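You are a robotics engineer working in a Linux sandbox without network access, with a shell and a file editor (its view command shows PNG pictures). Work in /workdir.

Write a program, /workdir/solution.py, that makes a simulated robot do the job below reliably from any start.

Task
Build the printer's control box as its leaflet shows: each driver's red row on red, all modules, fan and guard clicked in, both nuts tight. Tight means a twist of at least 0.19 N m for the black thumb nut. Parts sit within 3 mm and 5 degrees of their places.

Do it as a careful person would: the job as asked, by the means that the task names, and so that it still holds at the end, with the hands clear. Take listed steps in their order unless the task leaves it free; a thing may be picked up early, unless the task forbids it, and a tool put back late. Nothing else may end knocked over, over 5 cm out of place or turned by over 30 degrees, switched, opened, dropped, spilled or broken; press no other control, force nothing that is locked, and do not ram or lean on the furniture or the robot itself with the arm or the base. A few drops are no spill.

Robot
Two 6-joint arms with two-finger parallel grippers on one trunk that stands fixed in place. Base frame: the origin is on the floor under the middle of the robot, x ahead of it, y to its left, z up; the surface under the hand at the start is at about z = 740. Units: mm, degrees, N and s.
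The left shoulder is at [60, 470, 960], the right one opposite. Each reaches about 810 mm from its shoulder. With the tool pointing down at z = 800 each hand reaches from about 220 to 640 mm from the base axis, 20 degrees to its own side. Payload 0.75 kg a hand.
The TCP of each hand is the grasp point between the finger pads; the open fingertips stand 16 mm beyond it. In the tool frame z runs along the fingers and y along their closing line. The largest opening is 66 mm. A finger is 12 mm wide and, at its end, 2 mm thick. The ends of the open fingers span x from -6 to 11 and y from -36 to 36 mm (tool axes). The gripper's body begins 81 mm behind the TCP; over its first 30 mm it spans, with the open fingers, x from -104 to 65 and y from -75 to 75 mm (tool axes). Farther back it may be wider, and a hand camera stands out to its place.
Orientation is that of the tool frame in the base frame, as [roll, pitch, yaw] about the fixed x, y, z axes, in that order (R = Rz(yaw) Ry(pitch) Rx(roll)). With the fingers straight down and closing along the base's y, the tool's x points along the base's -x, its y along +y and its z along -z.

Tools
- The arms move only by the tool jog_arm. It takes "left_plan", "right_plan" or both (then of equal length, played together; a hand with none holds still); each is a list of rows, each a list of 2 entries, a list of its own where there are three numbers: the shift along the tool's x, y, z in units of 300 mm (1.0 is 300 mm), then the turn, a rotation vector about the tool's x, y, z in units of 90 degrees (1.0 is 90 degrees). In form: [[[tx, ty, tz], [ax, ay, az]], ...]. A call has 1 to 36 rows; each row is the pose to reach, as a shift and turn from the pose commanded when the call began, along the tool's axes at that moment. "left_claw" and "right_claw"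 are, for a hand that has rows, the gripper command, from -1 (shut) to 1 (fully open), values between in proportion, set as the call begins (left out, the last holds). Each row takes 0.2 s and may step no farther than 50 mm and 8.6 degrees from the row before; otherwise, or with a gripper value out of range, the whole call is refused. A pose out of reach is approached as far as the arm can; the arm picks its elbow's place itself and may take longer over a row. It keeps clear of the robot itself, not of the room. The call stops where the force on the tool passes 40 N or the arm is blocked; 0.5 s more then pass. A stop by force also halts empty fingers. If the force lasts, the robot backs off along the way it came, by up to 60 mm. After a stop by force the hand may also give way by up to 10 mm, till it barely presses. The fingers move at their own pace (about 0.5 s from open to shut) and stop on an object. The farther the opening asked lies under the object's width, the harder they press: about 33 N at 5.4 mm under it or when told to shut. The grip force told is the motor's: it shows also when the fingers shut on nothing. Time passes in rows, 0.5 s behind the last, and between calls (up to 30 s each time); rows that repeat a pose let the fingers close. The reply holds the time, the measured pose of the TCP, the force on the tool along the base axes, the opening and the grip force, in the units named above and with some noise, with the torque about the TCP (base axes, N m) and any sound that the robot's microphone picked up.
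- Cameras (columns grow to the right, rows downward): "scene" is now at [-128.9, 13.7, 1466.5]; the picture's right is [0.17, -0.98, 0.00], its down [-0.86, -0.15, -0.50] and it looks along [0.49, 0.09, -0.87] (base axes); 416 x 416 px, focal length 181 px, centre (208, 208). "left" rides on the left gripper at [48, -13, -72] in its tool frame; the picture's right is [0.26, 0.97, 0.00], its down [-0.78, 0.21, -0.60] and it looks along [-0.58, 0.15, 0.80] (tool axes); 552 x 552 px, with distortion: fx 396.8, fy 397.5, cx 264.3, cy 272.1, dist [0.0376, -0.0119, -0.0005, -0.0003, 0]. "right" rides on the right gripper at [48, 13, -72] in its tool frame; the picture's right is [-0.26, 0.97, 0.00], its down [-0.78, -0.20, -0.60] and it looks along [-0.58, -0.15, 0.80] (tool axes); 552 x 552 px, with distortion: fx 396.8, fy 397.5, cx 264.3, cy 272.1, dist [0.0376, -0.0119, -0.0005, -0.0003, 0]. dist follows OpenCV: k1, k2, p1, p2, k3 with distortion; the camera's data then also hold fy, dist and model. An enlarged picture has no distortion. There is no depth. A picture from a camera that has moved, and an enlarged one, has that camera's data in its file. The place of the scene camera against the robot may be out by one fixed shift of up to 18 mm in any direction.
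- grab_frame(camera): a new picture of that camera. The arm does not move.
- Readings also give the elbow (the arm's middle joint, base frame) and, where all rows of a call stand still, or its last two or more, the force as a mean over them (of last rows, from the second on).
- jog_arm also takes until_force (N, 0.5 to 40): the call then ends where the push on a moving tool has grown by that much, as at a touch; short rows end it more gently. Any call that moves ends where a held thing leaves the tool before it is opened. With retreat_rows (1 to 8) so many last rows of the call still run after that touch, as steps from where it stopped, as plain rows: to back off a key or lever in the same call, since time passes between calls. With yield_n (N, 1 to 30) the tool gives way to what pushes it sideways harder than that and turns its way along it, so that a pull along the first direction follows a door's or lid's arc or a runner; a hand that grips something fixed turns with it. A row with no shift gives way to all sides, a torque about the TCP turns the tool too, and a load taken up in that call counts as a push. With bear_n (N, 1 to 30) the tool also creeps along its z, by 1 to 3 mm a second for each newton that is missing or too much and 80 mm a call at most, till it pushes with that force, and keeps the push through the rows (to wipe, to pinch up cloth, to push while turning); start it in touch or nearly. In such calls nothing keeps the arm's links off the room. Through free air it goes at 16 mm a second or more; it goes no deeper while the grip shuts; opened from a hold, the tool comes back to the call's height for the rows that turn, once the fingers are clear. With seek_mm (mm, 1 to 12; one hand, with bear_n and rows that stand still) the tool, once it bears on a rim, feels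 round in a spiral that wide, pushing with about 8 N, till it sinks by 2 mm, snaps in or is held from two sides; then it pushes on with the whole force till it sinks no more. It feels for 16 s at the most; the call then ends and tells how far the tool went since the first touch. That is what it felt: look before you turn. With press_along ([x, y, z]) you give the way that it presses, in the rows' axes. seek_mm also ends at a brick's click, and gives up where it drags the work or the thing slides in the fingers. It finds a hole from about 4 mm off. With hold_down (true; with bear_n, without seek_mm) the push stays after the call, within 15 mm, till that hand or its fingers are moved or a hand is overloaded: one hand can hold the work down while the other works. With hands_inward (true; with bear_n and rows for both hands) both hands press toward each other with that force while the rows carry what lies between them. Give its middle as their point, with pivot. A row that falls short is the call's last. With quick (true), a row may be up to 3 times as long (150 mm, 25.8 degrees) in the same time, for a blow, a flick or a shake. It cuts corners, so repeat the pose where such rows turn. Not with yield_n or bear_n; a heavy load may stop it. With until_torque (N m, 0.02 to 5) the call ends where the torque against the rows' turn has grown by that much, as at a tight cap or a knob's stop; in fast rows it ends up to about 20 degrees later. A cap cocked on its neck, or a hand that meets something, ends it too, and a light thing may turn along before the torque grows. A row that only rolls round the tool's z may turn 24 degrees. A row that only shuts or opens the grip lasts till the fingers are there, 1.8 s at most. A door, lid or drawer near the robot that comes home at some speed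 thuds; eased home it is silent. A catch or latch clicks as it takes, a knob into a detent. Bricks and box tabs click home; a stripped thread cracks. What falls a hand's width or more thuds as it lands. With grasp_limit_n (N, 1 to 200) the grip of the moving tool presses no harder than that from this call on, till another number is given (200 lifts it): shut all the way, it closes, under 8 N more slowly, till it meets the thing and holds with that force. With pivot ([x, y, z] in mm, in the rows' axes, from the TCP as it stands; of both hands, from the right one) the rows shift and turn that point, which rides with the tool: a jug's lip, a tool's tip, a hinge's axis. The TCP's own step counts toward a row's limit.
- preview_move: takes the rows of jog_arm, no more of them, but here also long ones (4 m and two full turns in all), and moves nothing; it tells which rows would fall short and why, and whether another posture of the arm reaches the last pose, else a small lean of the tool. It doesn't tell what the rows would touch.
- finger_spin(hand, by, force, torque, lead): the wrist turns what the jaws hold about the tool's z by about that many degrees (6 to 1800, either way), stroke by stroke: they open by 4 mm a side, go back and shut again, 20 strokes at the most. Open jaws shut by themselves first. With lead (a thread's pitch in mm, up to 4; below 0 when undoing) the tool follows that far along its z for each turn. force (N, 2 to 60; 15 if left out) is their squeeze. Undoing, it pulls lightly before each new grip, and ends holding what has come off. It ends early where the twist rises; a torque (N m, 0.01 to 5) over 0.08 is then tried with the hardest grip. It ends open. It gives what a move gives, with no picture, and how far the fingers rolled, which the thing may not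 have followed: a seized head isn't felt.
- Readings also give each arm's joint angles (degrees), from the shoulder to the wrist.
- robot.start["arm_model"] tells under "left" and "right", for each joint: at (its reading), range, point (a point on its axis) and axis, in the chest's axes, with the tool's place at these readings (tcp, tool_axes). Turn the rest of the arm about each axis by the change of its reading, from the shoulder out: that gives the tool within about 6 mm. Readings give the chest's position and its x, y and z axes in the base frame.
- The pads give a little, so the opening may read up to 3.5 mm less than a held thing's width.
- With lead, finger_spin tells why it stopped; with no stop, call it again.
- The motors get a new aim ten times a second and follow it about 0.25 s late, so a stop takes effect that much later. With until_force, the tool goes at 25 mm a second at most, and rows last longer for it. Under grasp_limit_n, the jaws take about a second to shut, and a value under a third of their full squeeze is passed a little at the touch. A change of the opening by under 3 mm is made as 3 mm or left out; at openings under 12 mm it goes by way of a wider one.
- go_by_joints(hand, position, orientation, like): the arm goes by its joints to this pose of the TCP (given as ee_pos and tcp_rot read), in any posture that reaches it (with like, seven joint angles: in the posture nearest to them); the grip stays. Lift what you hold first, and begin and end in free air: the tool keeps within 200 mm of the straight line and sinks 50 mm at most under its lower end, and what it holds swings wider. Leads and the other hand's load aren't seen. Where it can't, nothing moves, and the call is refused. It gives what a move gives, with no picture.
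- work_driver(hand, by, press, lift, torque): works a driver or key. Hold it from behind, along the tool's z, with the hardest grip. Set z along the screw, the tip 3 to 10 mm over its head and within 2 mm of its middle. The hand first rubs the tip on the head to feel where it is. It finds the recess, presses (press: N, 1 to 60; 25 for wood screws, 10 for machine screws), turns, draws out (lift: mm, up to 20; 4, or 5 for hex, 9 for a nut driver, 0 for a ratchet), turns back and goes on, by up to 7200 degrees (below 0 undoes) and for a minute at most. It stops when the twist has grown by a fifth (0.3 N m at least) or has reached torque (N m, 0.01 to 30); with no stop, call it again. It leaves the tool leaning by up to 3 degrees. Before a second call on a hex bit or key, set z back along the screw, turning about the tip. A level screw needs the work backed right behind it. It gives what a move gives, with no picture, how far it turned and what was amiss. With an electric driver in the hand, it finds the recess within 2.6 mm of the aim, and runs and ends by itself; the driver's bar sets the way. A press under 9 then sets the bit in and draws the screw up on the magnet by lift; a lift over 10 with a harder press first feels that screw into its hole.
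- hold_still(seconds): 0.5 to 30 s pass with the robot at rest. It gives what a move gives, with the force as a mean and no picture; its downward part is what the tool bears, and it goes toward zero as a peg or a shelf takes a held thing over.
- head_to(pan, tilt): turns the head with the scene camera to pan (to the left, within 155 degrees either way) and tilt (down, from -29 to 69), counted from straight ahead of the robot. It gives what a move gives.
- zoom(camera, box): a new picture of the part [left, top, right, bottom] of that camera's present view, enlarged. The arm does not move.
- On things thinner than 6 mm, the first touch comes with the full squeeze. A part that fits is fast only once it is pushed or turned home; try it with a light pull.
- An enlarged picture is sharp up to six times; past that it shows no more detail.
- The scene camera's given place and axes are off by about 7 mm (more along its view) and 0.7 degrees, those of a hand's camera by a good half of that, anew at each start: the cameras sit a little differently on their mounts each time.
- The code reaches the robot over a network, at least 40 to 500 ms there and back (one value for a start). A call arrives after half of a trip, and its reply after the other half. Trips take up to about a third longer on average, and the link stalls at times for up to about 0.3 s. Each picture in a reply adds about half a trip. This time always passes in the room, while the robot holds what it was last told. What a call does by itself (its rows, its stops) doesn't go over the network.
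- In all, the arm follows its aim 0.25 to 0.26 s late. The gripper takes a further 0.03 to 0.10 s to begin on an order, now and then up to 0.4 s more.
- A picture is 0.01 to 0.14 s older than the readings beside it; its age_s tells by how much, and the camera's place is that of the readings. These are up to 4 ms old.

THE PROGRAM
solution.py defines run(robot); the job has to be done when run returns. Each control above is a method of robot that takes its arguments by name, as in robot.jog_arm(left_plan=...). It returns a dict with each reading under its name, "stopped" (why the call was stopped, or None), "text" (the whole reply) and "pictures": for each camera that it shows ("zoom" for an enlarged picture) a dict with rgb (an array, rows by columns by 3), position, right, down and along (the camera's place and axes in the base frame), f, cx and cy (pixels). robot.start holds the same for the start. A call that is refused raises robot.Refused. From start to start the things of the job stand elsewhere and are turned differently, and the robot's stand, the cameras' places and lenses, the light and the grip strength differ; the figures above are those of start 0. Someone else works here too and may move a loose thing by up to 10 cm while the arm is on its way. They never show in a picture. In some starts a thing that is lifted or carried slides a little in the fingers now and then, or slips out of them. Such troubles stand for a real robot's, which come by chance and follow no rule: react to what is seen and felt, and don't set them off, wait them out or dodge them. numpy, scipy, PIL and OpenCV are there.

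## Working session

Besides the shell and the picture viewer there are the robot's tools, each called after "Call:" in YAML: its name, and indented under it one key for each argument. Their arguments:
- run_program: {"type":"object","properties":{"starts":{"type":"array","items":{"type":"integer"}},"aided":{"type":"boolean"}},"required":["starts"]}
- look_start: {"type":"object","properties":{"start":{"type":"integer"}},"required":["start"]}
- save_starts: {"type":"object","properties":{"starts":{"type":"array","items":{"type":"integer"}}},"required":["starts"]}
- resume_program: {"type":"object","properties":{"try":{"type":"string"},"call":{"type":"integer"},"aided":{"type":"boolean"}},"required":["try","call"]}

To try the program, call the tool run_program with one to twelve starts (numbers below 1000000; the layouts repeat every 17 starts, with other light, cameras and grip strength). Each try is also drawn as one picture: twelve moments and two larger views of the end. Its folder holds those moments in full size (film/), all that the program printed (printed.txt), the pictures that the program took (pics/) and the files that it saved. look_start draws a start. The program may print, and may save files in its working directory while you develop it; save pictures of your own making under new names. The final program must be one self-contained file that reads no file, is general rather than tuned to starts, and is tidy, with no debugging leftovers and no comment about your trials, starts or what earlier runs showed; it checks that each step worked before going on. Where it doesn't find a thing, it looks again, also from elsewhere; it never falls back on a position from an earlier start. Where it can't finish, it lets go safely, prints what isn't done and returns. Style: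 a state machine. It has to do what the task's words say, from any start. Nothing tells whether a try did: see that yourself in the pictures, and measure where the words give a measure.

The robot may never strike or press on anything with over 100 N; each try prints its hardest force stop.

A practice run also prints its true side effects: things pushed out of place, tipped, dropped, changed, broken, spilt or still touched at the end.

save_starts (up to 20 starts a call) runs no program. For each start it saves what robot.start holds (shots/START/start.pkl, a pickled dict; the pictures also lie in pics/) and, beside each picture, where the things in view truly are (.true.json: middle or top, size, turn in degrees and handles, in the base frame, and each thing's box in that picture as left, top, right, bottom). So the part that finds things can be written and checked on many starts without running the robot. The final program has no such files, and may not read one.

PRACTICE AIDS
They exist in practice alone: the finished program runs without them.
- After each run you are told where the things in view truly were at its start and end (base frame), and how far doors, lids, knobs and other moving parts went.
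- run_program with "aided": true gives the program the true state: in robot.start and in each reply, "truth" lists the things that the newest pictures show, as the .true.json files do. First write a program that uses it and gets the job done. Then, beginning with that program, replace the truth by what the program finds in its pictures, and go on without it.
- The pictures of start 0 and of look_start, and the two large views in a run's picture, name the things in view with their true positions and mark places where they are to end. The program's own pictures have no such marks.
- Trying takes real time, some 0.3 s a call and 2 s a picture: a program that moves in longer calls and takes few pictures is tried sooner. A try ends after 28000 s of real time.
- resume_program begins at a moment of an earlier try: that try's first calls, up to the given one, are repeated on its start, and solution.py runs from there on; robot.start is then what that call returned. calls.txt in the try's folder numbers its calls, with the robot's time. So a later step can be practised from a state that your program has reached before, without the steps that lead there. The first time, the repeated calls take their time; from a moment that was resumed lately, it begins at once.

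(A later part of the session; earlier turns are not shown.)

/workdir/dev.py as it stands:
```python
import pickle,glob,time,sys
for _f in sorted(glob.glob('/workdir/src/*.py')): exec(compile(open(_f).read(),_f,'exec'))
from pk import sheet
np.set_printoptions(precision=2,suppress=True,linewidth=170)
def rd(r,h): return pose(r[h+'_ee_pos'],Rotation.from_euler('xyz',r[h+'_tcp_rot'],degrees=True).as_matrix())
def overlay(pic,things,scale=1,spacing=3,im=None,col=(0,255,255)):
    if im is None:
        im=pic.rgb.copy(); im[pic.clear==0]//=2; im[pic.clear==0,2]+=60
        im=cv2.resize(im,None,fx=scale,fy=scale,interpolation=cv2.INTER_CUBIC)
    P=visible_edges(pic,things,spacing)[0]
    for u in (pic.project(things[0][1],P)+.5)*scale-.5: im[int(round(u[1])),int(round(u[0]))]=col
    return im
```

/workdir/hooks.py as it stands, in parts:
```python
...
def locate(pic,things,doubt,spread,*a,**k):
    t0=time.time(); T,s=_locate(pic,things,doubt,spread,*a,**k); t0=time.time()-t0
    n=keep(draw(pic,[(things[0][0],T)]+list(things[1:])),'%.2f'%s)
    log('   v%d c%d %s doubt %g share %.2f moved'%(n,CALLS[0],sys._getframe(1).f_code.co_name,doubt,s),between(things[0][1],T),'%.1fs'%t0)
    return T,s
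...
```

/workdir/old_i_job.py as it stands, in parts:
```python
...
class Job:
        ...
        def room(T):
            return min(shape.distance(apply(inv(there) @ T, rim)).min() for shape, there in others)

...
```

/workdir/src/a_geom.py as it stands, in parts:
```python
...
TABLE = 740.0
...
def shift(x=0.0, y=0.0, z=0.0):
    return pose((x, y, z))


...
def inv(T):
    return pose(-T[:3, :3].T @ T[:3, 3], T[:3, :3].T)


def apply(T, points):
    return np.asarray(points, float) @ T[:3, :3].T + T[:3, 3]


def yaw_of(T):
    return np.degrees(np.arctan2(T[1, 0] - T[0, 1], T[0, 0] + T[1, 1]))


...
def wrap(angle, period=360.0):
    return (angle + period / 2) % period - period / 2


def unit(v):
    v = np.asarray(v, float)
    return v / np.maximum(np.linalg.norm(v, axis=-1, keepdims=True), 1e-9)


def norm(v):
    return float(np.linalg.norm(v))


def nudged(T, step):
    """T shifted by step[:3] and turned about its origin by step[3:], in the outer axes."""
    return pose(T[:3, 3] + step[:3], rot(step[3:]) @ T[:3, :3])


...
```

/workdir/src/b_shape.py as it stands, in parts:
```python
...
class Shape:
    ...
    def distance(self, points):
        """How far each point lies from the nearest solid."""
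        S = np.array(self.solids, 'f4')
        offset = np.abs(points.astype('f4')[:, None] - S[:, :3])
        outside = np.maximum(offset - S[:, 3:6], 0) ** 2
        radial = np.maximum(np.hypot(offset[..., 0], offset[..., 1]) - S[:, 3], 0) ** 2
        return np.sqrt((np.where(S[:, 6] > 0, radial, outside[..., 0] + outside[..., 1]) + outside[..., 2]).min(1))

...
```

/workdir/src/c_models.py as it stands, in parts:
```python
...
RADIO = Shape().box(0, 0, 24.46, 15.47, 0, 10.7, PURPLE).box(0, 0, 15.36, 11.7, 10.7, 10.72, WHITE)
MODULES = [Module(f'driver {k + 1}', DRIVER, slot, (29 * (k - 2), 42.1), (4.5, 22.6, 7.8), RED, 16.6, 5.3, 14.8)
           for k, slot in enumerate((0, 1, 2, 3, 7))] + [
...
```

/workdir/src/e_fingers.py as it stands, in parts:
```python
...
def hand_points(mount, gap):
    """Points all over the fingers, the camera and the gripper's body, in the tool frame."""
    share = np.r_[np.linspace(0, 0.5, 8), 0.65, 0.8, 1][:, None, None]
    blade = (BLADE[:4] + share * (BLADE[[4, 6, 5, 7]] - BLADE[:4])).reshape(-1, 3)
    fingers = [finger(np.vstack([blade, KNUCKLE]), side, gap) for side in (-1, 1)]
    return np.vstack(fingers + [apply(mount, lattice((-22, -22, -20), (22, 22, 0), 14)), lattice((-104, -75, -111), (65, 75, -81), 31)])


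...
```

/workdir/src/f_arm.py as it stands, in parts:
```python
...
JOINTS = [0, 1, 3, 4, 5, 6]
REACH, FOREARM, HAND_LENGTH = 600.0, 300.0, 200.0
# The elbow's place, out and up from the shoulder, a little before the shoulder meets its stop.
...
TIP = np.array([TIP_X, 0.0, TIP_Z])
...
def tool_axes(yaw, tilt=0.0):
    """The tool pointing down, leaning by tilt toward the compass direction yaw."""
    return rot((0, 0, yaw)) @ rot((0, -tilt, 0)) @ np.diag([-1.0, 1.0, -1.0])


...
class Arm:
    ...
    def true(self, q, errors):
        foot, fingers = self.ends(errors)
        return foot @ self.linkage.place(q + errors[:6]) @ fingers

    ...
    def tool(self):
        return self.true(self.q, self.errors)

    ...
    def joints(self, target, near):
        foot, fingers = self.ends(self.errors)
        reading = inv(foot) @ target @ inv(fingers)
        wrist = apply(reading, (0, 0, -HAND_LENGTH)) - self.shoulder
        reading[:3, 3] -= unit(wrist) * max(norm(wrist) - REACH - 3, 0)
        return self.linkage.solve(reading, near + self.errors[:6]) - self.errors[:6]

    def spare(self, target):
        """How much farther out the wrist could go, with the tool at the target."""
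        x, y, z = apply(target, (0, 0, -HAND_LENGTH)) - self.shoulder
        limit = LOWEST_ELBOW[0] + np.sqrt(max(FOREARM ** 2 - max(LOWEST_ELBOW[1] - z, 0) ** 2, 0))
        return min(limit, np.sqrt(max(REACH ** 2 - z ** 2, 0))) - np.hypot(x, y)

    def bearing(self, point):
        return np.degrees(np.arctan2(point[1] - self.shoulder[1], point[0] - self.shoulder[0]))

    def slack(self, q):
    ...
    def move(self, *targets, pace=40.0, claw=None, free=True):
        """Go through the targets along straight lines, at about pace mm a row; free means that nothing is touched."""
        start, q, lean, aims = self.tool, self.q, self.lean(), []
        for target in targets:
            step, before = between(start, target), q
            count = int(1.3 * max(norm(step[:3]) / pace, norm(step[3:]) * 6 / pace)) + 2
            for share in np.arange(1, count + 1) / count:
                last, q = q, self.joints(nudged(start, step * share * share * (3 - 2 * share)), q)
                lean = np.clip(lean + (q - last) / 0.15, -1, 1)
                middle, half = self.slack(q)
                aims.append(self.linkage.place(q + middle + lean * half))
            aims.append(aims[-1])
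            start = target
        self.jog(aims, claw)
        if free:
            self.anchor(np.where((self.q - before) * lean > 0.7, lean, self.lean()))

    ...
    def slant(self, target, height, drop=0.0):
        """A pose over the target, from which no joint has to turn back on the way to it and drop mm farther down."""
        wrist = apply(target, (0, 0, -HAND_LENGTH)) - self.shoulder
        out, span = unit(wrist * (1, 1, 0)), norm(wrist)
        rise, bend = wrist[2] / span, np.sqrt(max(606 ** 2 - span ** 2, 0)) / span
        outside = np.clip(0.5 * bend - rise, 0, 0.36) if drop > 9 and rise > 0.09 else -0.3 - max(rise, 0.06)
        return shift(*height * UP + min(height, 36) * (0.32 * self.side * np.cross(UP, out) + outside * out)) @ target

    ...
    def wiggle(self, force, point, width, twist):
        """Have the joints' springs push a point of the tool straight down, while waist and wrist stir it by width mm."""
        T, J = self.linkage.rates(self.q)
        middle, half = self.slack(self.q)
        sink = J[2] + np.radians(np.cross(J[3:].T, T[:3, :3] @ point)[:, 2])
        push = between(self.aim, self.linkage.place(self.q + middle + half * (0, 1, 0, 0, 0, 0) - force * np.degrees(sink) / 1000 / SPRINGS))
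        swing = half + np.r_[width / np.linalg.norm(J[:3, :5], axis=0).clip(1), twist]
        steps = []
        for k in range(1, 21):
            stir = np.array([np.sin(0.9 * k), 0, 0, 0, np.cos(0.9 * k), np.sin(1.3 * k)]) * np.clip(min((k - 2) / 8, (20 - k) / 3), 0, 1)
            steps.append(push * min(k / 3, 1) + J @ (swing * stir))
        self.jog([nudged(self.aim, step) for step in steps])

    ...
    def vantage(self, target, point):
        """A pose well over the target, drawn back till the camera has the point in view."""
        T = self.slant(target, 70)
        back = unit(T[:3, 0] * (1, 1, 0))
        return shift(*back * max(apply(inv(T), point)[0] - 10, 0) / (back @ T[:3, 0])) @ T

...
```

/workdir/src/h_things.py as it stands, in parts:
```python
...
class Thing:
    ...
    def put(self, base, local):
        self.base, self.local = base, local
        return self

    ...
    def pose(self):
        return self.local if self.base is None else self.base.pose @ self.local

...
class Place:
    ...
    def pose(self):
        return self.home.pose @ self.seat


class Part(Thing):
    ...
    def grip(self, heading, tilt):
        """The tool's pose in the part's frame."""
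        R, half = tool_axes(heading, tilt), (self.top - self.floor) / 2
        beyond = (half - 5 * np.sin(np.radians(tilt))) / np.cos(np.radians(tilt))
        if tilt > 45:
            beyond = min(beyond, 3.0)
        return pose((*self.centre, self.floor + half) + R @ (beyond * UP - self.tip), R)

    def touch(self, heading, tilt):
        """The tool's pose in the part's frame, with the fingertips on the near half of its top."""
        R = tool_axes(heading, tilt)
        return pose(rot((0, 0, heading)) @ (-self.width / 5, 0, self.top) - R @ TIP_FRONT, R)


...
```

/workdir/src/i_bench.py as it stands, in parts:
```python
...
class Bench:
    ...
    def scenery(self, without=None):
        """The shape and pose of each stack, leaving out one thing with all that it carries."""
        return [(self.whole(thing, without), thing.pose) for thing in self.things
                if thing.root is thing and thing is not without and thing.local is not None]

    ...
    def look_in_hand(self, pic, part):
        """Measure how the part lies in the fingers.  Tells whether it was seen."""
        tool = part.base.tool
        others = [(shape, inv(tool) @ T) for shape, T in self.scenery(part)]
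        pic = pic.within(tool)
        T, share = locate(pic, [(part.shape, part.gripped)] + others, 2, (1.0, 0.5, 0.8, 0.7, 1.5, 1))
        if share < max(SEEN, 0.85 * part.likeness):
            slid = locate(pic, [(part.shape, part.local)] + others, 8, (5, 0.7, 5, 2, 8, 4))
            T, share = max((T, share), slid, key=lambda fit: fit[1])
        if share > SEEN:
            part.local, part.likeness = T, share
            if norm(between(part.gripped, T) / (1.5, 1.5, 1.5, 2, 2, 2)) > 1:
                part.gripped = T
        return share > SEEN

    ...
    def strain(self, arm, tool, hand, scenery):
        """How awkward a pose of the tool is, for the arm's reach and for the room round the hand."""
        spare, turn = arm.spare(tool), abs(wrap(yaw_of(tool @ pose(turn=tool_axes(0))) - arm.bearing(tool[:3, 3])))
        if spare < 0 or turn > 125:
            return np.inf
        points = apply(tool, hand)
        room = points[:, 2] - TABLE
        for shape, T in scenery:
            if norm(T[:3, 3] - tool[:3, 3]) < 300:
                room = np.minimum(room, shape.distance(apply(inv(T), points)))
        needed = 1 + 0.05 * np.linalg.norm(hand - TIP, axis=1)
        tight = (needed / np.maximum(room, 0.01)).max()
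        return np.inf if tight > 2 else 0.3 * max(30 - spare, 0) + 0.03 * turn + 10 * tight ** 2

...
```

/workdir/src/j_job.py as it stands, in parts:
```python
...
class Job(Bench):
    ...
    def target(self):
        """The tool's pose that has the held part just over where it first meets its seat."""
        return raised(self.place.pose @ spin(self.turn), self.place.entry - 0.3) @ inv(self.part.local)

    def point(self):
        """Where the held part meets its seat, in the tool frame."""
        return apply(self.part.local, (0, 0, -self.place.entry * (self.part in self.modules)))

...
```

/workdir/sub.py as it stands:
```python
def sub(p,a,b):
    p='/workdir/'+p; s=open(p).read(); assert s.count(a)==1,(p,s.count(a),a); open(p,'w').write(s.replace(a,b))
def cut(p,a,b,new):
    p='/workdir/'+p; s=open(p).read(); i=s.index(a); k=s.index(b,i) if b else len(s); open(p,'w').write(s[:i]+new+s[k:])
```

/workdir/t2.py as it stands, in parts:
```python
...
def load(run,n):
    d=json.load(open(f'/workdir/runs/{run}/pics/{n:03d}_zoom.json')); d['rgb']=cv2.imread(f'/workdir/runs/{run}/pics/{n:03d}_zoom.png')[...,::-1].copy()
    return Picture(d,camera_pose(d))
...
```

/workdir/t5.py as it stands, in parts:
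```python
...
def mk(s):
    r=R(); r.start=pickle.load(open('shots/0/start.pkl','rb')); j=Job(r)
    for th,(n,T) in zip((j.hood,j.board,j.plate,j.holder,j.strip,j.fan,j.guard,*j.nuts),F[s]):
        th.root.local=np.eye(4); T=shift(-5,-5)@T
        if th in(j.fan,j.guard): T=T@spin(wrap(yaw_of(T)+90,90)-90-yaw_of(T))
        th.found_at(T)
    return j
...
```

```bash
cd /workdir; for s in 1 2 3; do ./L 054_start$s | sed -n '/-- offer main/,/-- choose main/p' | cut -c1-170 | head -32; done
```

```text
-- offer main board 
 c85 l move err [1.34 -1.57 0.5 0.05 -0.3 0] proud [-0.38 8.43 74.41] F[0 -2 4] gap 14.9/33
 v27 c86 look_in_hand doubt 2 share 0.62 moved [0.04 0.03 -0.56 0.02 0.03 0.16] 0.5s
 c87 l slide [-4.5 0.16 -11.72] proud [-3.51 1.81 57.25] F[5 -7 1] gap 14.9/33
 c88 l slide [0.64 -2.82 -0.56] proud [-1.16 1.48 57.71] F[-14 16 -1] gap 14.9/33
 c89 l slide [-0.36 -0.89 -4.21] proud [-0.91 0.38 55] F[-8 11 1] gap 14.9/33
 c90 l slide [0.14 -0.74 -3.3] proud [-0.28 -0.05 51.29] F[-12 16 1] gap 14.9/32
 c90 l close_in miss [0.16 -0.2 0.41] askew [0.6 0.21 0.09] proud [-0.28 -0.05 51.29] F[-12 16 1] gap 14.9/32
-- enter main board 
 c91 l slide [-0 -0 -1] proud [-0.2 0.18 51.05] F[-6 8 4] gap 14.9/33
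 c92 l wiggle 3.5 proud [-1.05 -1.62 46.42] F[-2 2 0] gap 14.9/33
 v28 c93 look_in_hand doubt 2 share 0.61 moved [-0 0.03 -0.52 0.04 -0.07 0.19] 0.4s
-- lower main board 
 c94 l slide [-0 -0 -14] proud [-1.13 -1.57 35.61] F[1 0 3] gap 14.9/34
 c95 l slide [-0 -0 -14] proud [-0.7 -0.88 20.28] F[-0 -0 3] gap 14.9/33
 c96 l slide [-0 -0 -14] proud [-1.02 -1.32 7.91] F[3 -3 3] gap 14.9/33
 c97 l slide [-0 -0 -7.41] proud [-0.37 -0.85 1.89] F[2 -2 4] gap 14.9/33
-- pull main board 
 c98 l move err [17.53 5.69 3.83 0.03 -1.59 1.25] F[14 -9 -7] gap 14.9/33
-- release main board 
 c99 l rest proud [-0.26 -0.23 0.16] F[4 -9 -2] gap 14.9/33
 c100 l claw 29.9 proud [-0.22 -1.25 0.51] F[0 1 -2] gap 29.8/0
 c101 l move err [-0.57 0.35 1.76 -0.15 -0.02 -0.02] F[-0 1 -8] gap 29.8/0
 v29 c102 look doubt 25 share 0.76 moved [-0.25 -0.77 1.83 -0.3 0.02 -1.52] 0.6s
 v30 c102 release doubt 2 share 0.76 moved [-0 0.01 0.03 0.02 -0.01 -0] 0.1s
== state choose at call 102
-- choose main board @185s
-- offer main board 
 c85 l move err [-0.27 -1.03 -0.06 0.07 0.04 0.02] proud [-1.36 7.04 73.61] F[2 -2 4] gap 15.0/32
 v27 c86 look_in_hand doubt 2 share 0.58 moved [-0.49 0.05 -0.33 -0.14 -0.02 0.32] 0.4s
 c87 l slide [-2.99 -0.12 -10.9] proud [-1.24 3.88 63.2] F[2 -2 3] gap 15.0/32
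 c88 l slide [-1.81 -0.61 -6.51] proud [-1.02 2.14 56.61] F[2 -2 4] gap 15.0/32
 c89 l slide [-1.13 -0.72 -3.11] proud [-0.18 1.3 53.61] F[4 -2 5] gap 15.0/32
 c90 l slide [-0.91 -0.07 -1.91] proud [-0.12 0.49 51.59] F[2 -3 4] gap 15.0/32
 c90 l close_in miss [-0.43 -0.11 0.11] askew [-0.04 -0.04 0.24] proud [-0.12 0.49 51.59] F[2 -3 4] gap 15.0/32
-- enter main board 
 c91 l slide [-0 -0 -1] proud [-0.06 -0.33 50.72] F[2 -1 4] gap 15.0/32
 c92 l wiggle 3.5 proud [-0.56 -1.18 46.15] F[3 -5 3] gap 15.0/32
 v28 c93 look_in_hand doubt 2 share 0.58 moved [-0.63 0.07 -0.44 -0.3 -1.43 0.26] 0.6s
-- lower main board 
 c94 l slide [-0 -0 -14] proud [0.03 -0.48 35.52] F[2 -2 4] gap 15.0/32
 c95 l slide [-0 -0 -14] proud [0.15 -1.15 21.01] F[2 -2 2] gap 15.0/32
 c96 l slide [-0 -0 -14] proud [0.31 -1.02 7.3] F[2 -2 3] gap 15.0/32
 c97 l slide [-0 -0 -6.8] proud [0.78 -0.72 2.16] F[2 -1 5] gap 15.0/32
-- pull main board 
 c98 l move err [18.81 6.07 2.9 0.3 -1.53 0.72] F[18 -11 -4] gap 15.0/32
-- release main board 
 c99 l rest proud [0.12 0.46 0.23] F[1 -1 -4] gap 15.0/32
 c100 l claw 29.9 proud [-0.56 1.13 0.55] F[2 -4 -2] gap 30.0/0
 c101 l move err [0.18 0.55 -0.34 0.19 -0.07 -0.15] F[2 1 -8] gap 30.0/0
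 v29 c102 look doubt 25 share 0.72 moved [0.14 0.13 0.97 -0.05 0.08 -0.79] 0.7s
 v30 c102 release doubt 2 share 0.72 moved [0 0.01 0.05 0 -0.03 0] 0.4s
== state choose at call 102
-- choose main board @193s
-- offer main board 
 c85 l move err [-0.98 -1.12 -0.92 0.16 0.04 -0] proud [-2.33 6.26 72.73] F[3 -3 4] gap 15.1/33
 v27 c86 look_in_hand doubt 2 share 0.52 moved [-0.01 -0.04 -0.51 -0.19 0.01 0.01] 0.4s
 c87 l slide [-2.42 0.13 -10.04] proud [-1.61 4.6 63.15] F[3 -2 3] gap 15.1/33
 c88 l slide [-2.71 -0.08 -6.45] proud [-0.84 1.51 57.06] F[3 -3 4] gap 15.1/33
 c89 l slide [-0.62 -0.2 -3.56] proud [-0.43 0.78 53.67] F[2 -2 3] gap 15.1/34
 c90 l slide [-0.45 -0.11 -1.97] proud [-0.24 0.42 51.37] F[2 -2 4] gap 15.1/33
 c90 l close_in miss [-0.41 -0.08 0.33] askew [0.22 -0.02 0.09] proud [-0.24 0.42 51.37] F[2 -2 4] gap 15.1/33
-- enter main board 
 c91 l slide [-0 -0 -1] proud [-0.18 -0.07 50.38] F[0 -2 3] gap 15.1/33
 c92 l wiggle 3.5 proud [-0 -1.05 46.4] F[-6 8 1] gap 15.1/33
 v28 c93 look_in_hand doubt 2 share 0.53 moved [0.06 -0.02 -0.64 -0.36 0 -0.1] 0.5s
-- lower main board 
 c94 l slide [-0 -0 -14] proud [0.32 -0.1 35.75] F[1 0 4] gap 15.1/33
 c95 l slide [-0 -0 -14] proud [0.38 -0.04 20.67] F[0 0 3] gap 15.1/33
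 c96 l slide [-0 -0 -14] proud [0.51 0.17 8.16] F[2 -2 3] gap 15.1/33
 c97 l slide [-0 -0 -7.66] proud [0.44 0.29 1.76] F[-1 2 6] gap 15.1/33
-- pull main board 
 c98 l move err [15.3 3.44 4.84 -0.34 -1.65 0.42] F[16 -11 -6] gap 15.1/33
-- release main board 
 c99 l rest proud [-0.27 0.19 0.35] F[-1 2 -3] gap 14.9/33
 c100 l claw 29.9 proud [0.9 -0.4 0.69] F[3 -8 -2] gap 30.0/0
 c101 l move err [0.67 0 1.4 -0.12 -0.28 -0.06] F[0 1 -8] gap 30.0/0
 v29 c102 look doubt 25 share 0.67 moved [0.74 3.42 1 -0.03 0.11 3.5] 0.4s
 v30 c102 release doubt 2 share 0.67 moved [-0 0.01 0.02 0.03 0.01 0] 0.0s
== state choose at call 102
-- choose main board @207s
```

```bash
cd /workdir; cat t5.py; python - <<'E'
import pickle,json,glob,numpy as np
s=pickle.load(open('shots/4/start.pkl','rb'))
for k in ('left','right'):
    m=s['arm_model'][k]; print(k)
    for i in range(7): print(m['at'][i],m['range'][i],m['point'][i],m['axis'][i])
f=sorted(glob.glob('shots/11/pics/*scene*.true.json'))[0]
t=json.load(open(f)); t=t if isinstance(t,list) else t.get('things',t)
for x in t: print(str(x)[:200])
E
```

```text
from dev import *
class R: pass
F=pickle.load(open('found.pkl','rb'))
def mk(s):
    r=R(); r.start=pickle.load(open('shots/0/start.pkl','rb')); j=Job(r)
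    for th,(n,T) in zip((j.hood,j.board,j.plate,j.holder,j.strip,j.fan,j.guard,*j.nuts),F[s]):
        th.root.local=np.eye(4); T=shift(-5,-5)@T
        if th in(j.fan,j.guard): T=T@spin(wrap(yaw_of(T)+90,90)-90-yaw_of(T))
        th.found_at(T)
    return j
if __name__=='__main__':
  for s in map(int,sys.argv[1:]):
    j=mk(s); out=''; t0=time.time()
    for p in j.parts:
        pl=p.place; w=j.plan(p,pl,0 if p in j.nuts else 54)
        if w is None:
            pl=Place(j.hood,(48,-42,HOOD_ROOF),0,p.place.turns); w=j.plan(p,pl); out+=' *'
        else: out+=' '
        out+='%s%.0f'%(w[0].name[0],180-tilt_of(w[1])) if w else 'XX'
        p.put(p.place.home,p.place.seat)
        if p is j.board:
            a=j.plate.pose; T=j.site(); d=apply(inv(a),T[:3,3]); sw=np.degrees(np.arctan2(d[0],-d[1]))
            j.plate.local=T@spin(.4*sw); out+=' (y%.0f sw%.0f yaw%.0f)'%(T[1,3],sw,yaw_of(j.plate.pose))
    print(s,out,'%.0fs'%(time.time()-t0),flush=True)
left
61.09 [-175.0, 175.0] [60.0, 470.0, -48.1] [0.0, 0.0, -1.0]
22.96 [-104.0, 70.0] [60.0, 470.0, 0.0] [0.8754, 0.4834, 0.0]
0.0 [0.0, 0.0] [60.0, 470.0, 0.0] [0.0, 0.0, 0.0]
53.73 [2.0, 178.0] [143.1, 319.5, 253.0] [0.8754, 0.4834, 0.0]
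0.08 [-175.0, 175.0] [237.2, 149.2, 299.0] [-0.4704, 0.8519, -0.2302]
104.09 [-105.0, 126.0] [284.2, 64.0, 322.0] [0.8756, 0.4831, -0.0013]
61.16 [-175.0, 175.0] [283.4, 65.2, 217.3] [0.0078, -0.0113, 0.9999]
right
39.25 [-175.0, 175.0] [60.0, -470.0, -48.0] [0.0, 0.0, 1.0]
2.26 [-104.0, 70.0] [60.0, -470.0, 0.0] [-0.6328, 0.7743, 0.0]
0.0 [0.0, 0.0] [60.0, -470.0, 0.0] [0.0, 0.0, 0.0]
83.48 [2.0, 178.0] [115.3, -424.8, 297.4] [-0.6328, 0.7743, 0.0]
0.13 [-175.0, 175.0] [269.7, -298.6, 312.2] [0.7722, 0.631, 0.0742]
94.83 [-105.0, 126.0] [346.9, -235.5, 319.7] [-0.6329, 0.7742, 0.0023]
39.22 [-175.0, 175.0] [346.0, -236.0, 214.9] [-0.0092, -0.0046, -0.9999]
{'name': 'steel base plate', 'centre': [465.0, 70.0, 775.0], 'size': [204.0, 148.0, 70.0], 'yaw': -94.0, 'tilt': 0, 'foot_top_z': [740.0, 810.0], 'box': [191, 181, 236, 210]}
{'name': 'main board', 'centre': [347.0, 300.0, 766.0], 'size': [180.0, 124.0, 24.0], 'yaw': -107.0, 'tilt': 0, 'foot_top_z': [754.0, 778.0], 'box': [140, 192, 186, 224]}
{'name': 'vented hood', 'centre': [631.0, 330.0, 772.0], 'size': [200.0, 144.0, 64.0], 'yaw': -89.0, 'tilt': 0, 'foot_top_z': [740.0, 804.0], 'box': [150, 153, 192, 178]}
{'name': 'spacer sleeve', 'centre': [674.0, -55.0, 766.0], 'size': [14.0, 14.0, 40.0], 'yaw': 65.0, 'tilt': 0, 'foot_top_z': [746.0, 786.0]}
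{'name': 'spacer sleeve', 'centre': [653.0, -103.0, 766.0], 'size': [14.0, 14.0, 40.0], 'yaw': 65.0, 'tilt': 0, 'foot_top_z': [746.0, 786.0]}
{'name': 'motor driver', 'centre': [498.0, -187.0, 761.0], 'size': [18.0, 22.0, 22.0], 'yaw': -112.0, 'tilt': 0, 'foot_top_z': [750.0, 772.0]}
{'name': 'motor driver', 'centre': [483.0, -224.0, 761.0], 'size': [18.0, 22.0, 22.0], 'yaw': -112.0, 'tilt': 0, 'foot_top_z': [750.0, 772.0]}
{'name': 'motor driver', 'centre': [468.0, -261.0, 761.0], 'size': [18.0, 22.0, 22.0], 'yaw': -112.0, 'tilt': 0, 'foot_top_z': [750.0, 772.0]}
{'name': 'motor driver', 'centre': [425.0, -244.0, 761.0], 'size': [18.0, 22.0, 22.0], 'yaw': -112.0, 'tilt': 0, 'foot_top_z': [750.0, 772.0]}
{'name': 'radio module', 'centre': [471.0, -133.0, 757.0], 'size': [25.0, 16.0, 17.0], 'yaw': -112.0, 'tilt': 0, 'foot_top_z': [749.0, 766.0]}
{'name': 'heat sink', 'centre': [456.0, -170.0, 758.0], 'size': [22.0, 22.0, 17.0], 'yaw': -112.0, 'tilt': 0, 'foot_top_z': [750.0, 767.0]}
{'name': 'heater relay', 'centre': [441.0, -207.0, 759.0], 'size': [19.0, 16.0, 21.0], 'yaw': -112.0, 'tilt': 0, 'foot_top_z': [749.0, 770.0]}
{'name': 'terminal block', 'centre': [428.0, -115.0, 759.0], 'size': [21.0, 13.0, 21.0], 'yaw': -112.0, 'tilt': 0, 'foot_top_z': [749.0, 770.0]}
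{'name': 'terminal block', 'centre': [413.0, -152.0, 759.0], 'size': [21.0, 13.0, 21.0], 'yaw': -112.0, 'tilt': 0, 'foot_top_z': [749.0, 770.0]}
{'name': 'red blade fuse', 'centre': [398.0, -189.0, 760.0], 'size': [19.0, 5.0, 19.0], 'yaw': -112.0, 'tilt': 0, 'foot_top_z': [750.0, 769.0]}
{'name': 'yellow blade fuse', 'centre': [383.0, -226.0, 760.0], 'size': [19.0, 5.0, 19.0], 'yaw': -112.0, 'tilt': 0, 'foot_top_z': [750.0, 769.0]}
```

```bash
cd /workdir; cp -r src src_054; python - <<'E'
from sub import *
# --- arm
sub('src/f_arm.py','''    def bearing(self, point):
        return np.degrees(np.arctan2(point[1] - self.shoulder[1], point[0] - self.shoulder[0]))
''','''    def bend(self, target):
        """How far the wrist is bent down from the line of the forearm, with the tool at the target."""
        wrist = apply(target, (0, 0, -HAND_LENGTH)) - self.shoulder
        forearm = np.arcsin(unit(wrist)[2]) - np.arccos(min(norm(wrist) / STRETCH, 1))
        return np.degrees(forearm - np.arctan2(target[2, 2], target[:3, 2] @ unit(wrist * (1, 1, 0))))

    def bearing(self, point):
        return np.degrees(np.arctan2(point[1] - self.shoulder[1], point[0] - self.shoulder[0]))

    def swivel(self, target):
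        """How far the target is turned to the left from the arm's own plane."""
        return wrap(yaw_of(target @ pose(turn=tool_axes(0))) - self.bearing(target[:3, 3]))

    def posture(self, target):
        """The joints for the target, with the wrist bent downward and nothing wound up."""
        return self.joints(target, np.array([-self.side * self.bearing(target[:3, 3]), 30, 60, 0, 70, self.side * self.swivel(target)]))

    @property
    def wound(self):
        """How far the last joint is turned clockwise, as seen from behind."""
        return -self.side * self.q[5]
''')
sub('src/f_arm.py','REACH, FOREARM, HAND_LENGTH = 600.0, 300.0, 200.0','STRETCH, REACH, FOREARM, HAND_LENGTH = 606.0, 600.0, 300.0, 200.0')
sub('src/f_arm.py','np.sqrt(max(606 ** 2 - span ** 2, 0))','np.sqrt(max(STRETCH ** 2 - span ** 2, 0))')
sub('src/f_arm.py','''            count = int(1.3 * max(norm(step[:3]) / pace, norm(step[3:]) * 6 / pace)) + 2
            for share in np.arange(1, count + 1) / count:
                last, q = q, self.joints(nudged(start, step * share * share * (3 - 2 * share)), q)
''','''            swing = self.posture(target) - before if norm(step[3:]) > 20 else np.zeros(6)
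            count = int(1.3 * max(norm(step[:3]), 6 * norm(step[3:]), 6 * np.abs(swing).max()) / pace) + 2
            for time in np.arange(1, count + 1) / count:
                share = time * time * (3 - 2 * time)
                T = nudged(start, step * share)
                if swing.any():
                    T[:3, :3] = self.true(before + swing * share, self.errors)[:3, :3]
                last, q = q, self.joints(T, q)
''')
sub('src/f_arm.py','''        steps = []
        for k in range(1, 21):
            stir = np.array([np.sin(0.9 * k), 0, 0, 0, np.cos(0.9 * k), np.sin(1.3 * k)]) * np.clip(min((k - 2) / 8, (20 - k) / 3), 0, 1)
''','''        outward = unit((T[:2, 3] - self.shoulder[:2]) @ J[:2, 3:5])
        steps = []
        for k in range(1, 21):
            stir = np.r_[np.sin(0.9 * k), 0, 0, outward * np.cos(0.9 * k), np.sin(1.3 * k)] * np.clip(min((k - 2) / 8, (20 - k) / 3), 0, 1)
''')
sub('src/f_arm.py','''        T = self.slant(target, 70)
        back''','''        T = self.slant(target, 70)
        back''')
sub('src/c_models.py','RED, 16.6, 5.3, 14.8','RED, 16.6, 6.2, 14.8')
# --- bench
sub('src/i_bench.py','''        spare, turn = arm.spare(tool), abs(wrap(yaw_of(tool @ pose(turn=tool_axes(0))) - arm.bearing(tool[:3, 3])))
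        if spare < 0 or turn > 125:
            return np.inf
''','''        spare, turn, bend = arm.spare(tool), abs(arm.swivel(tool)), arm.bend(tool)
        if spare < -4 or turn > 125 or bend < 6:
            return np.inf
''')
sub('src/i_bench.py','''0.3 * max(30 - spare, 0) + 0.03 * turn + 10 * tight ** 2''','''0.3 * max(30 - spare, 0) + 2 * max(4 - spare, 0) + 0.3 * max(30 - bend, 0) + 0.03 * turn + 10 * tight ** 2''')
sub('src/i_bench.py','''            slid = locate(pic, [(part.shape, part.local)] + others, 8, (5, 0.7, 5, 2, 8, 4))
            T, share = max((T, share), slid, key=lambda fit: fit[1])
''','''            for doubt in (3, 8):
                slid, likeness = locate(pic, [(part.shape, part.local)] + others, doubt, (4, 0.7, 4, 2, 8, 4))
                if likeness > share + 0.06 and norm(part.drift(slid) / (9, 3, 9)) < 1:
                    T, share = slid, likeness
''')
sub('src/h_things.py','''    def touch(self''','''    def drift(self, local):
        """How far the gripped spot would have moved in the fingers, if the held part lay like this."""
        spot = apply(inv(self.gripped), self.tip)
        return apply(local, spot) - self.tip

    def touch(self''')
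E
python t5.py 0 1 2 3 4 5 6 7 8 9 10 11 12 13 14 15 16 2>&1 | cut -c1-150; cat dev.py
```

```text
0  l0 (y28 sw9 yaw-84) r18 r9 r3 r0 r0 r0 r0 r6 r0 r0 r6 r0 r33 r39 l12 *r15 *r15 l45 *XX 5s
1  l0 (y37 sw3 yaw-80) r21 r15 r6 r0 r0 r0 r0 r9 r0 r0 r9 r0 r30 r39 l18 *r6 *r21 l27 l48 6s
2  l0 (y29 sw15 yaw-83) r18 r12 r3 r0 r0 r0 r0 r6 r0 r0 r6 r0 r39 r48 l9 *r24 *r15 l36 l42 5s
3  l0 (y50 sw15 yaw-95) r21 r15 r6 r0 r0 r0 r3 r12 r0 r0 r15 r6 r24 r33 l27 *r3 *r18 l30 l42 3s
4  l0 (y45 sw15 yaw-89) r21 r15 r6 r0 r0 r0 r0 r12 r0 r0 r12 r3 r33 r39 l18 *r15 *r9 l36 *XX 2s
5  l0 (y53 sw12 yaw-92) r24 r15 r6 r0 r0 r0 r3 r15 r0 r0 r15 r6 r36 r39 l12 *r30 *r12 l24 *XX 2s
6  l0 (y54 sw15 yaw-91) r24 r15 r9 r0 r0 r0 r3 r15 r0 r0 r15 r6 r30 r39 l24 *r3 *r21 l15 l42 2s
7  l0 (y54 sw9 yaw-91) r24 r15 r9 r0 r0 r0 r3 r15 r0 r0 r15 r6 r36 r48 l21 *r15 *r24 l0 l30 2s
8  l0 (y55 sw0 yaw-85) r27 r18 r9 r3 r0 r0 r3 r15 r0 r0 r15 r6 r36 r48 l15 *r33 r0 l24 l42 2s
9  l0 (y46 sw15 yaw-83) r24 r15 r9 r0 r0 r0 r0 r12 r0 r0 r12 r3 r30 r39 l9 *r3 *r24 l42 l39 3s
10  l0 (y17 sw15 yaw-87) r15 r6 r0 r0 r0 r0 r0 r3 r0 r0 r3 r0 r30 r36 l9 *r12 *r42 l39 *XX 3s
11  l0 (y20 sw15 yaw-88) r15 r6 r0 r0 r0 r0 r0 r6 r0 r0 r6 r0 r39 *XX l15 *r18 *r18 l45 l48 2s
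12  l0 (y36 sw6 yaw-89) r21 r12 r3 r0 r0 r0 r0 r9 r0 r0 r9 r0 r18 r12 l18 *r18 *r36 l21 *XX 3s
13  l0 (y20 sw3 yaw-81) r18 r9 r0 r0 r0 r0 r0 r3 r0 r0 r3 r0 r39 r42 l9 *r27 *r18 l39 l48 3s
14  l0 (y48 sw12 yaw-90) r24 r15 r6 r0 r0 r0 r0 r12 r0 r0 r15 r6 r36 r48 l9 *r3 r0 l39 *XX 3s
15  l0 (y82 sw12 yaw-92) r30 r24 r15 r6 r0 r0 r9 r21 r0 r0 r24 r15 r36 r42 l15 *r12 *r18 l33 *XX 3s
16  l0 (y17 sw15 yaw-85) r15 r6 r0 r0 r0 r0 r0 r3 r0 r0 r3 r0 r36 r39 l12 *r15 *r12 l27 l39 3s
import pickle,glob,time,sys
for _f in sorted(glob.glob('/workdir/src/*.py')): exec(compile(open(_f).read(),_f,'exec'))
from pk import sheet
np.set_printoptions(precision=2,suppress=True,linewidth=170)
def rd(r,h): return pose(r[h+'_ee_pos'],Rotation.from_euler('xyz',r[h+'_tcp_rot'],degrees=True).as_matrix())
def overlay(pic,things,scale=1,spacing=3,im=None,col=(0,255,255)):
    if im is None:
        im=pic.rgb.copy(); im[pic.clear==0]//=2; im[pic.clear==0,2]+=60
        im=cv2.resize(im,None,fx=scale,fy=scale,interpolation=cv2.INTER_CUBIC)
    P=visible_edges(pic,things,spacing)[0]
    for u in (pic.project(things[0][1],P)+.5)*scale-.5: im[int(round(u[1])),int(round(u[0]))]=col
    return im
```

```bash
cd /workdir; cat > t7.py <<'E'
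from t5 import *
j=mk(11); p=j.sleeves[1]; arm=j.right
print([q.pose[:3,3] for q in j.sleeves])
j.strip.local=shift(674-p.pose[0,3],-55-p.pose[1,3])@j.strip.local
j.sleeves[0].put(j.board,shift(-80,0,0))
sc=j.scenery(p); hand=hand_points(arm.mount,p.opening)
for floor in (20,28):
  p.floor=floor
  for tilt in range(48,69,3):
    g=p.pose@p.grip(arm.bearing(p.pose[:3,3])-yaw_of(p.pose),tilt)
    pts=apply(g,hand); room=pts[:,2]-TABLE
    for shape,T in sc: room=np.minimum(room,shape.distance(apply(inv(T),pts)))
    need=1+0.05*np.linalg.norm(hand-TIP,axis=1); k=np.argmax(need/np.maximum(room,.01))
    print(floor,tilt,'spare %.1f bend %.1f tight %.2f room %.1f'%(arm.spare(g),arm.bend(g),(need/np.maximum(room,.01))[k],room[k]),hand[k])
E
python t7.py; for s in 11 28 45; do ls shots/$s >/dev/null 2>&1 && grep -o '"spacer sleeve", "centre": [^]]*]' shots/$s/pics/*scene*.true.json; done; ls shots
```

```text
[array([ 675.89, -119.98,  746.  ]), array([696.68, -72.31, 746.01])]
20 48 spare -2.4 bend 23.1 tight 0.31 room 21.6 [ 76.67  -1.92 -68.79]
20 51 spare 1.8 bend 17.0 tight 0.42 room 16.0 [ 76.67  -1.92 -68.79]
20 54 spare 5.0 bend 11.2 tight 0.64 room 10.4 [ 76.67  -1.92 -68.79]
20 57 spare 7.3 bend 5.7 tight 1.21 room 5.5 [ 76.67  -1.92 -68.79]
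20 60 spare 8.5 bend 0.5 tight 1.71 room 3.9 [ 76.67  -1.92 -68.79]
20 63 spare 8.7 bend -4.6 tight 1.83 room 3.6 [ 68.13  -4.18 -75.36]
20 66 spare 7.7 bend -9.4 tight 713.78 room -0.9 [ 82.44  -0.39 -76.82]
28 48 spare -1.0 bend 23.4 tight 0.26 room 25.6 [ 76.67  -1.92 -68.79]
28 51 spare 3.3 bend 17.3 tight 0.33 room 19.9 [ 76.67  -1.92 -68.79]
28 54 spare 6.7 bend 11.5 tight 0.47 room 14.2 [ 76.67  -1.92 -68.79]
28 57 spare 9.1 bend 6.0 tight 0.75 room 8.8 [ 76.67  -1.92 -68.79]
28 60 spare 10.6 bend 0.7 tight 1.47 room 4.5 [ 76.67  -1.92 -68.79]
28 63 spare 10.9 bend -4.3 tight 1.59 room 4.2 [ 76.67  -1.92 -68.79]
28 66 spare 10.1 bend -9.2 tight 2.77 room 2.4 [ 68.13  -4.18 -75.36]
"spacer sleeve", "centre": [674.0, -55.0, 766.0]
"spacer sleeve", "centre": [653.0, -103.0, 766.0]
0
1
10
11
12
13
14
15
16
2
3
4
5
6
7
8
9
```

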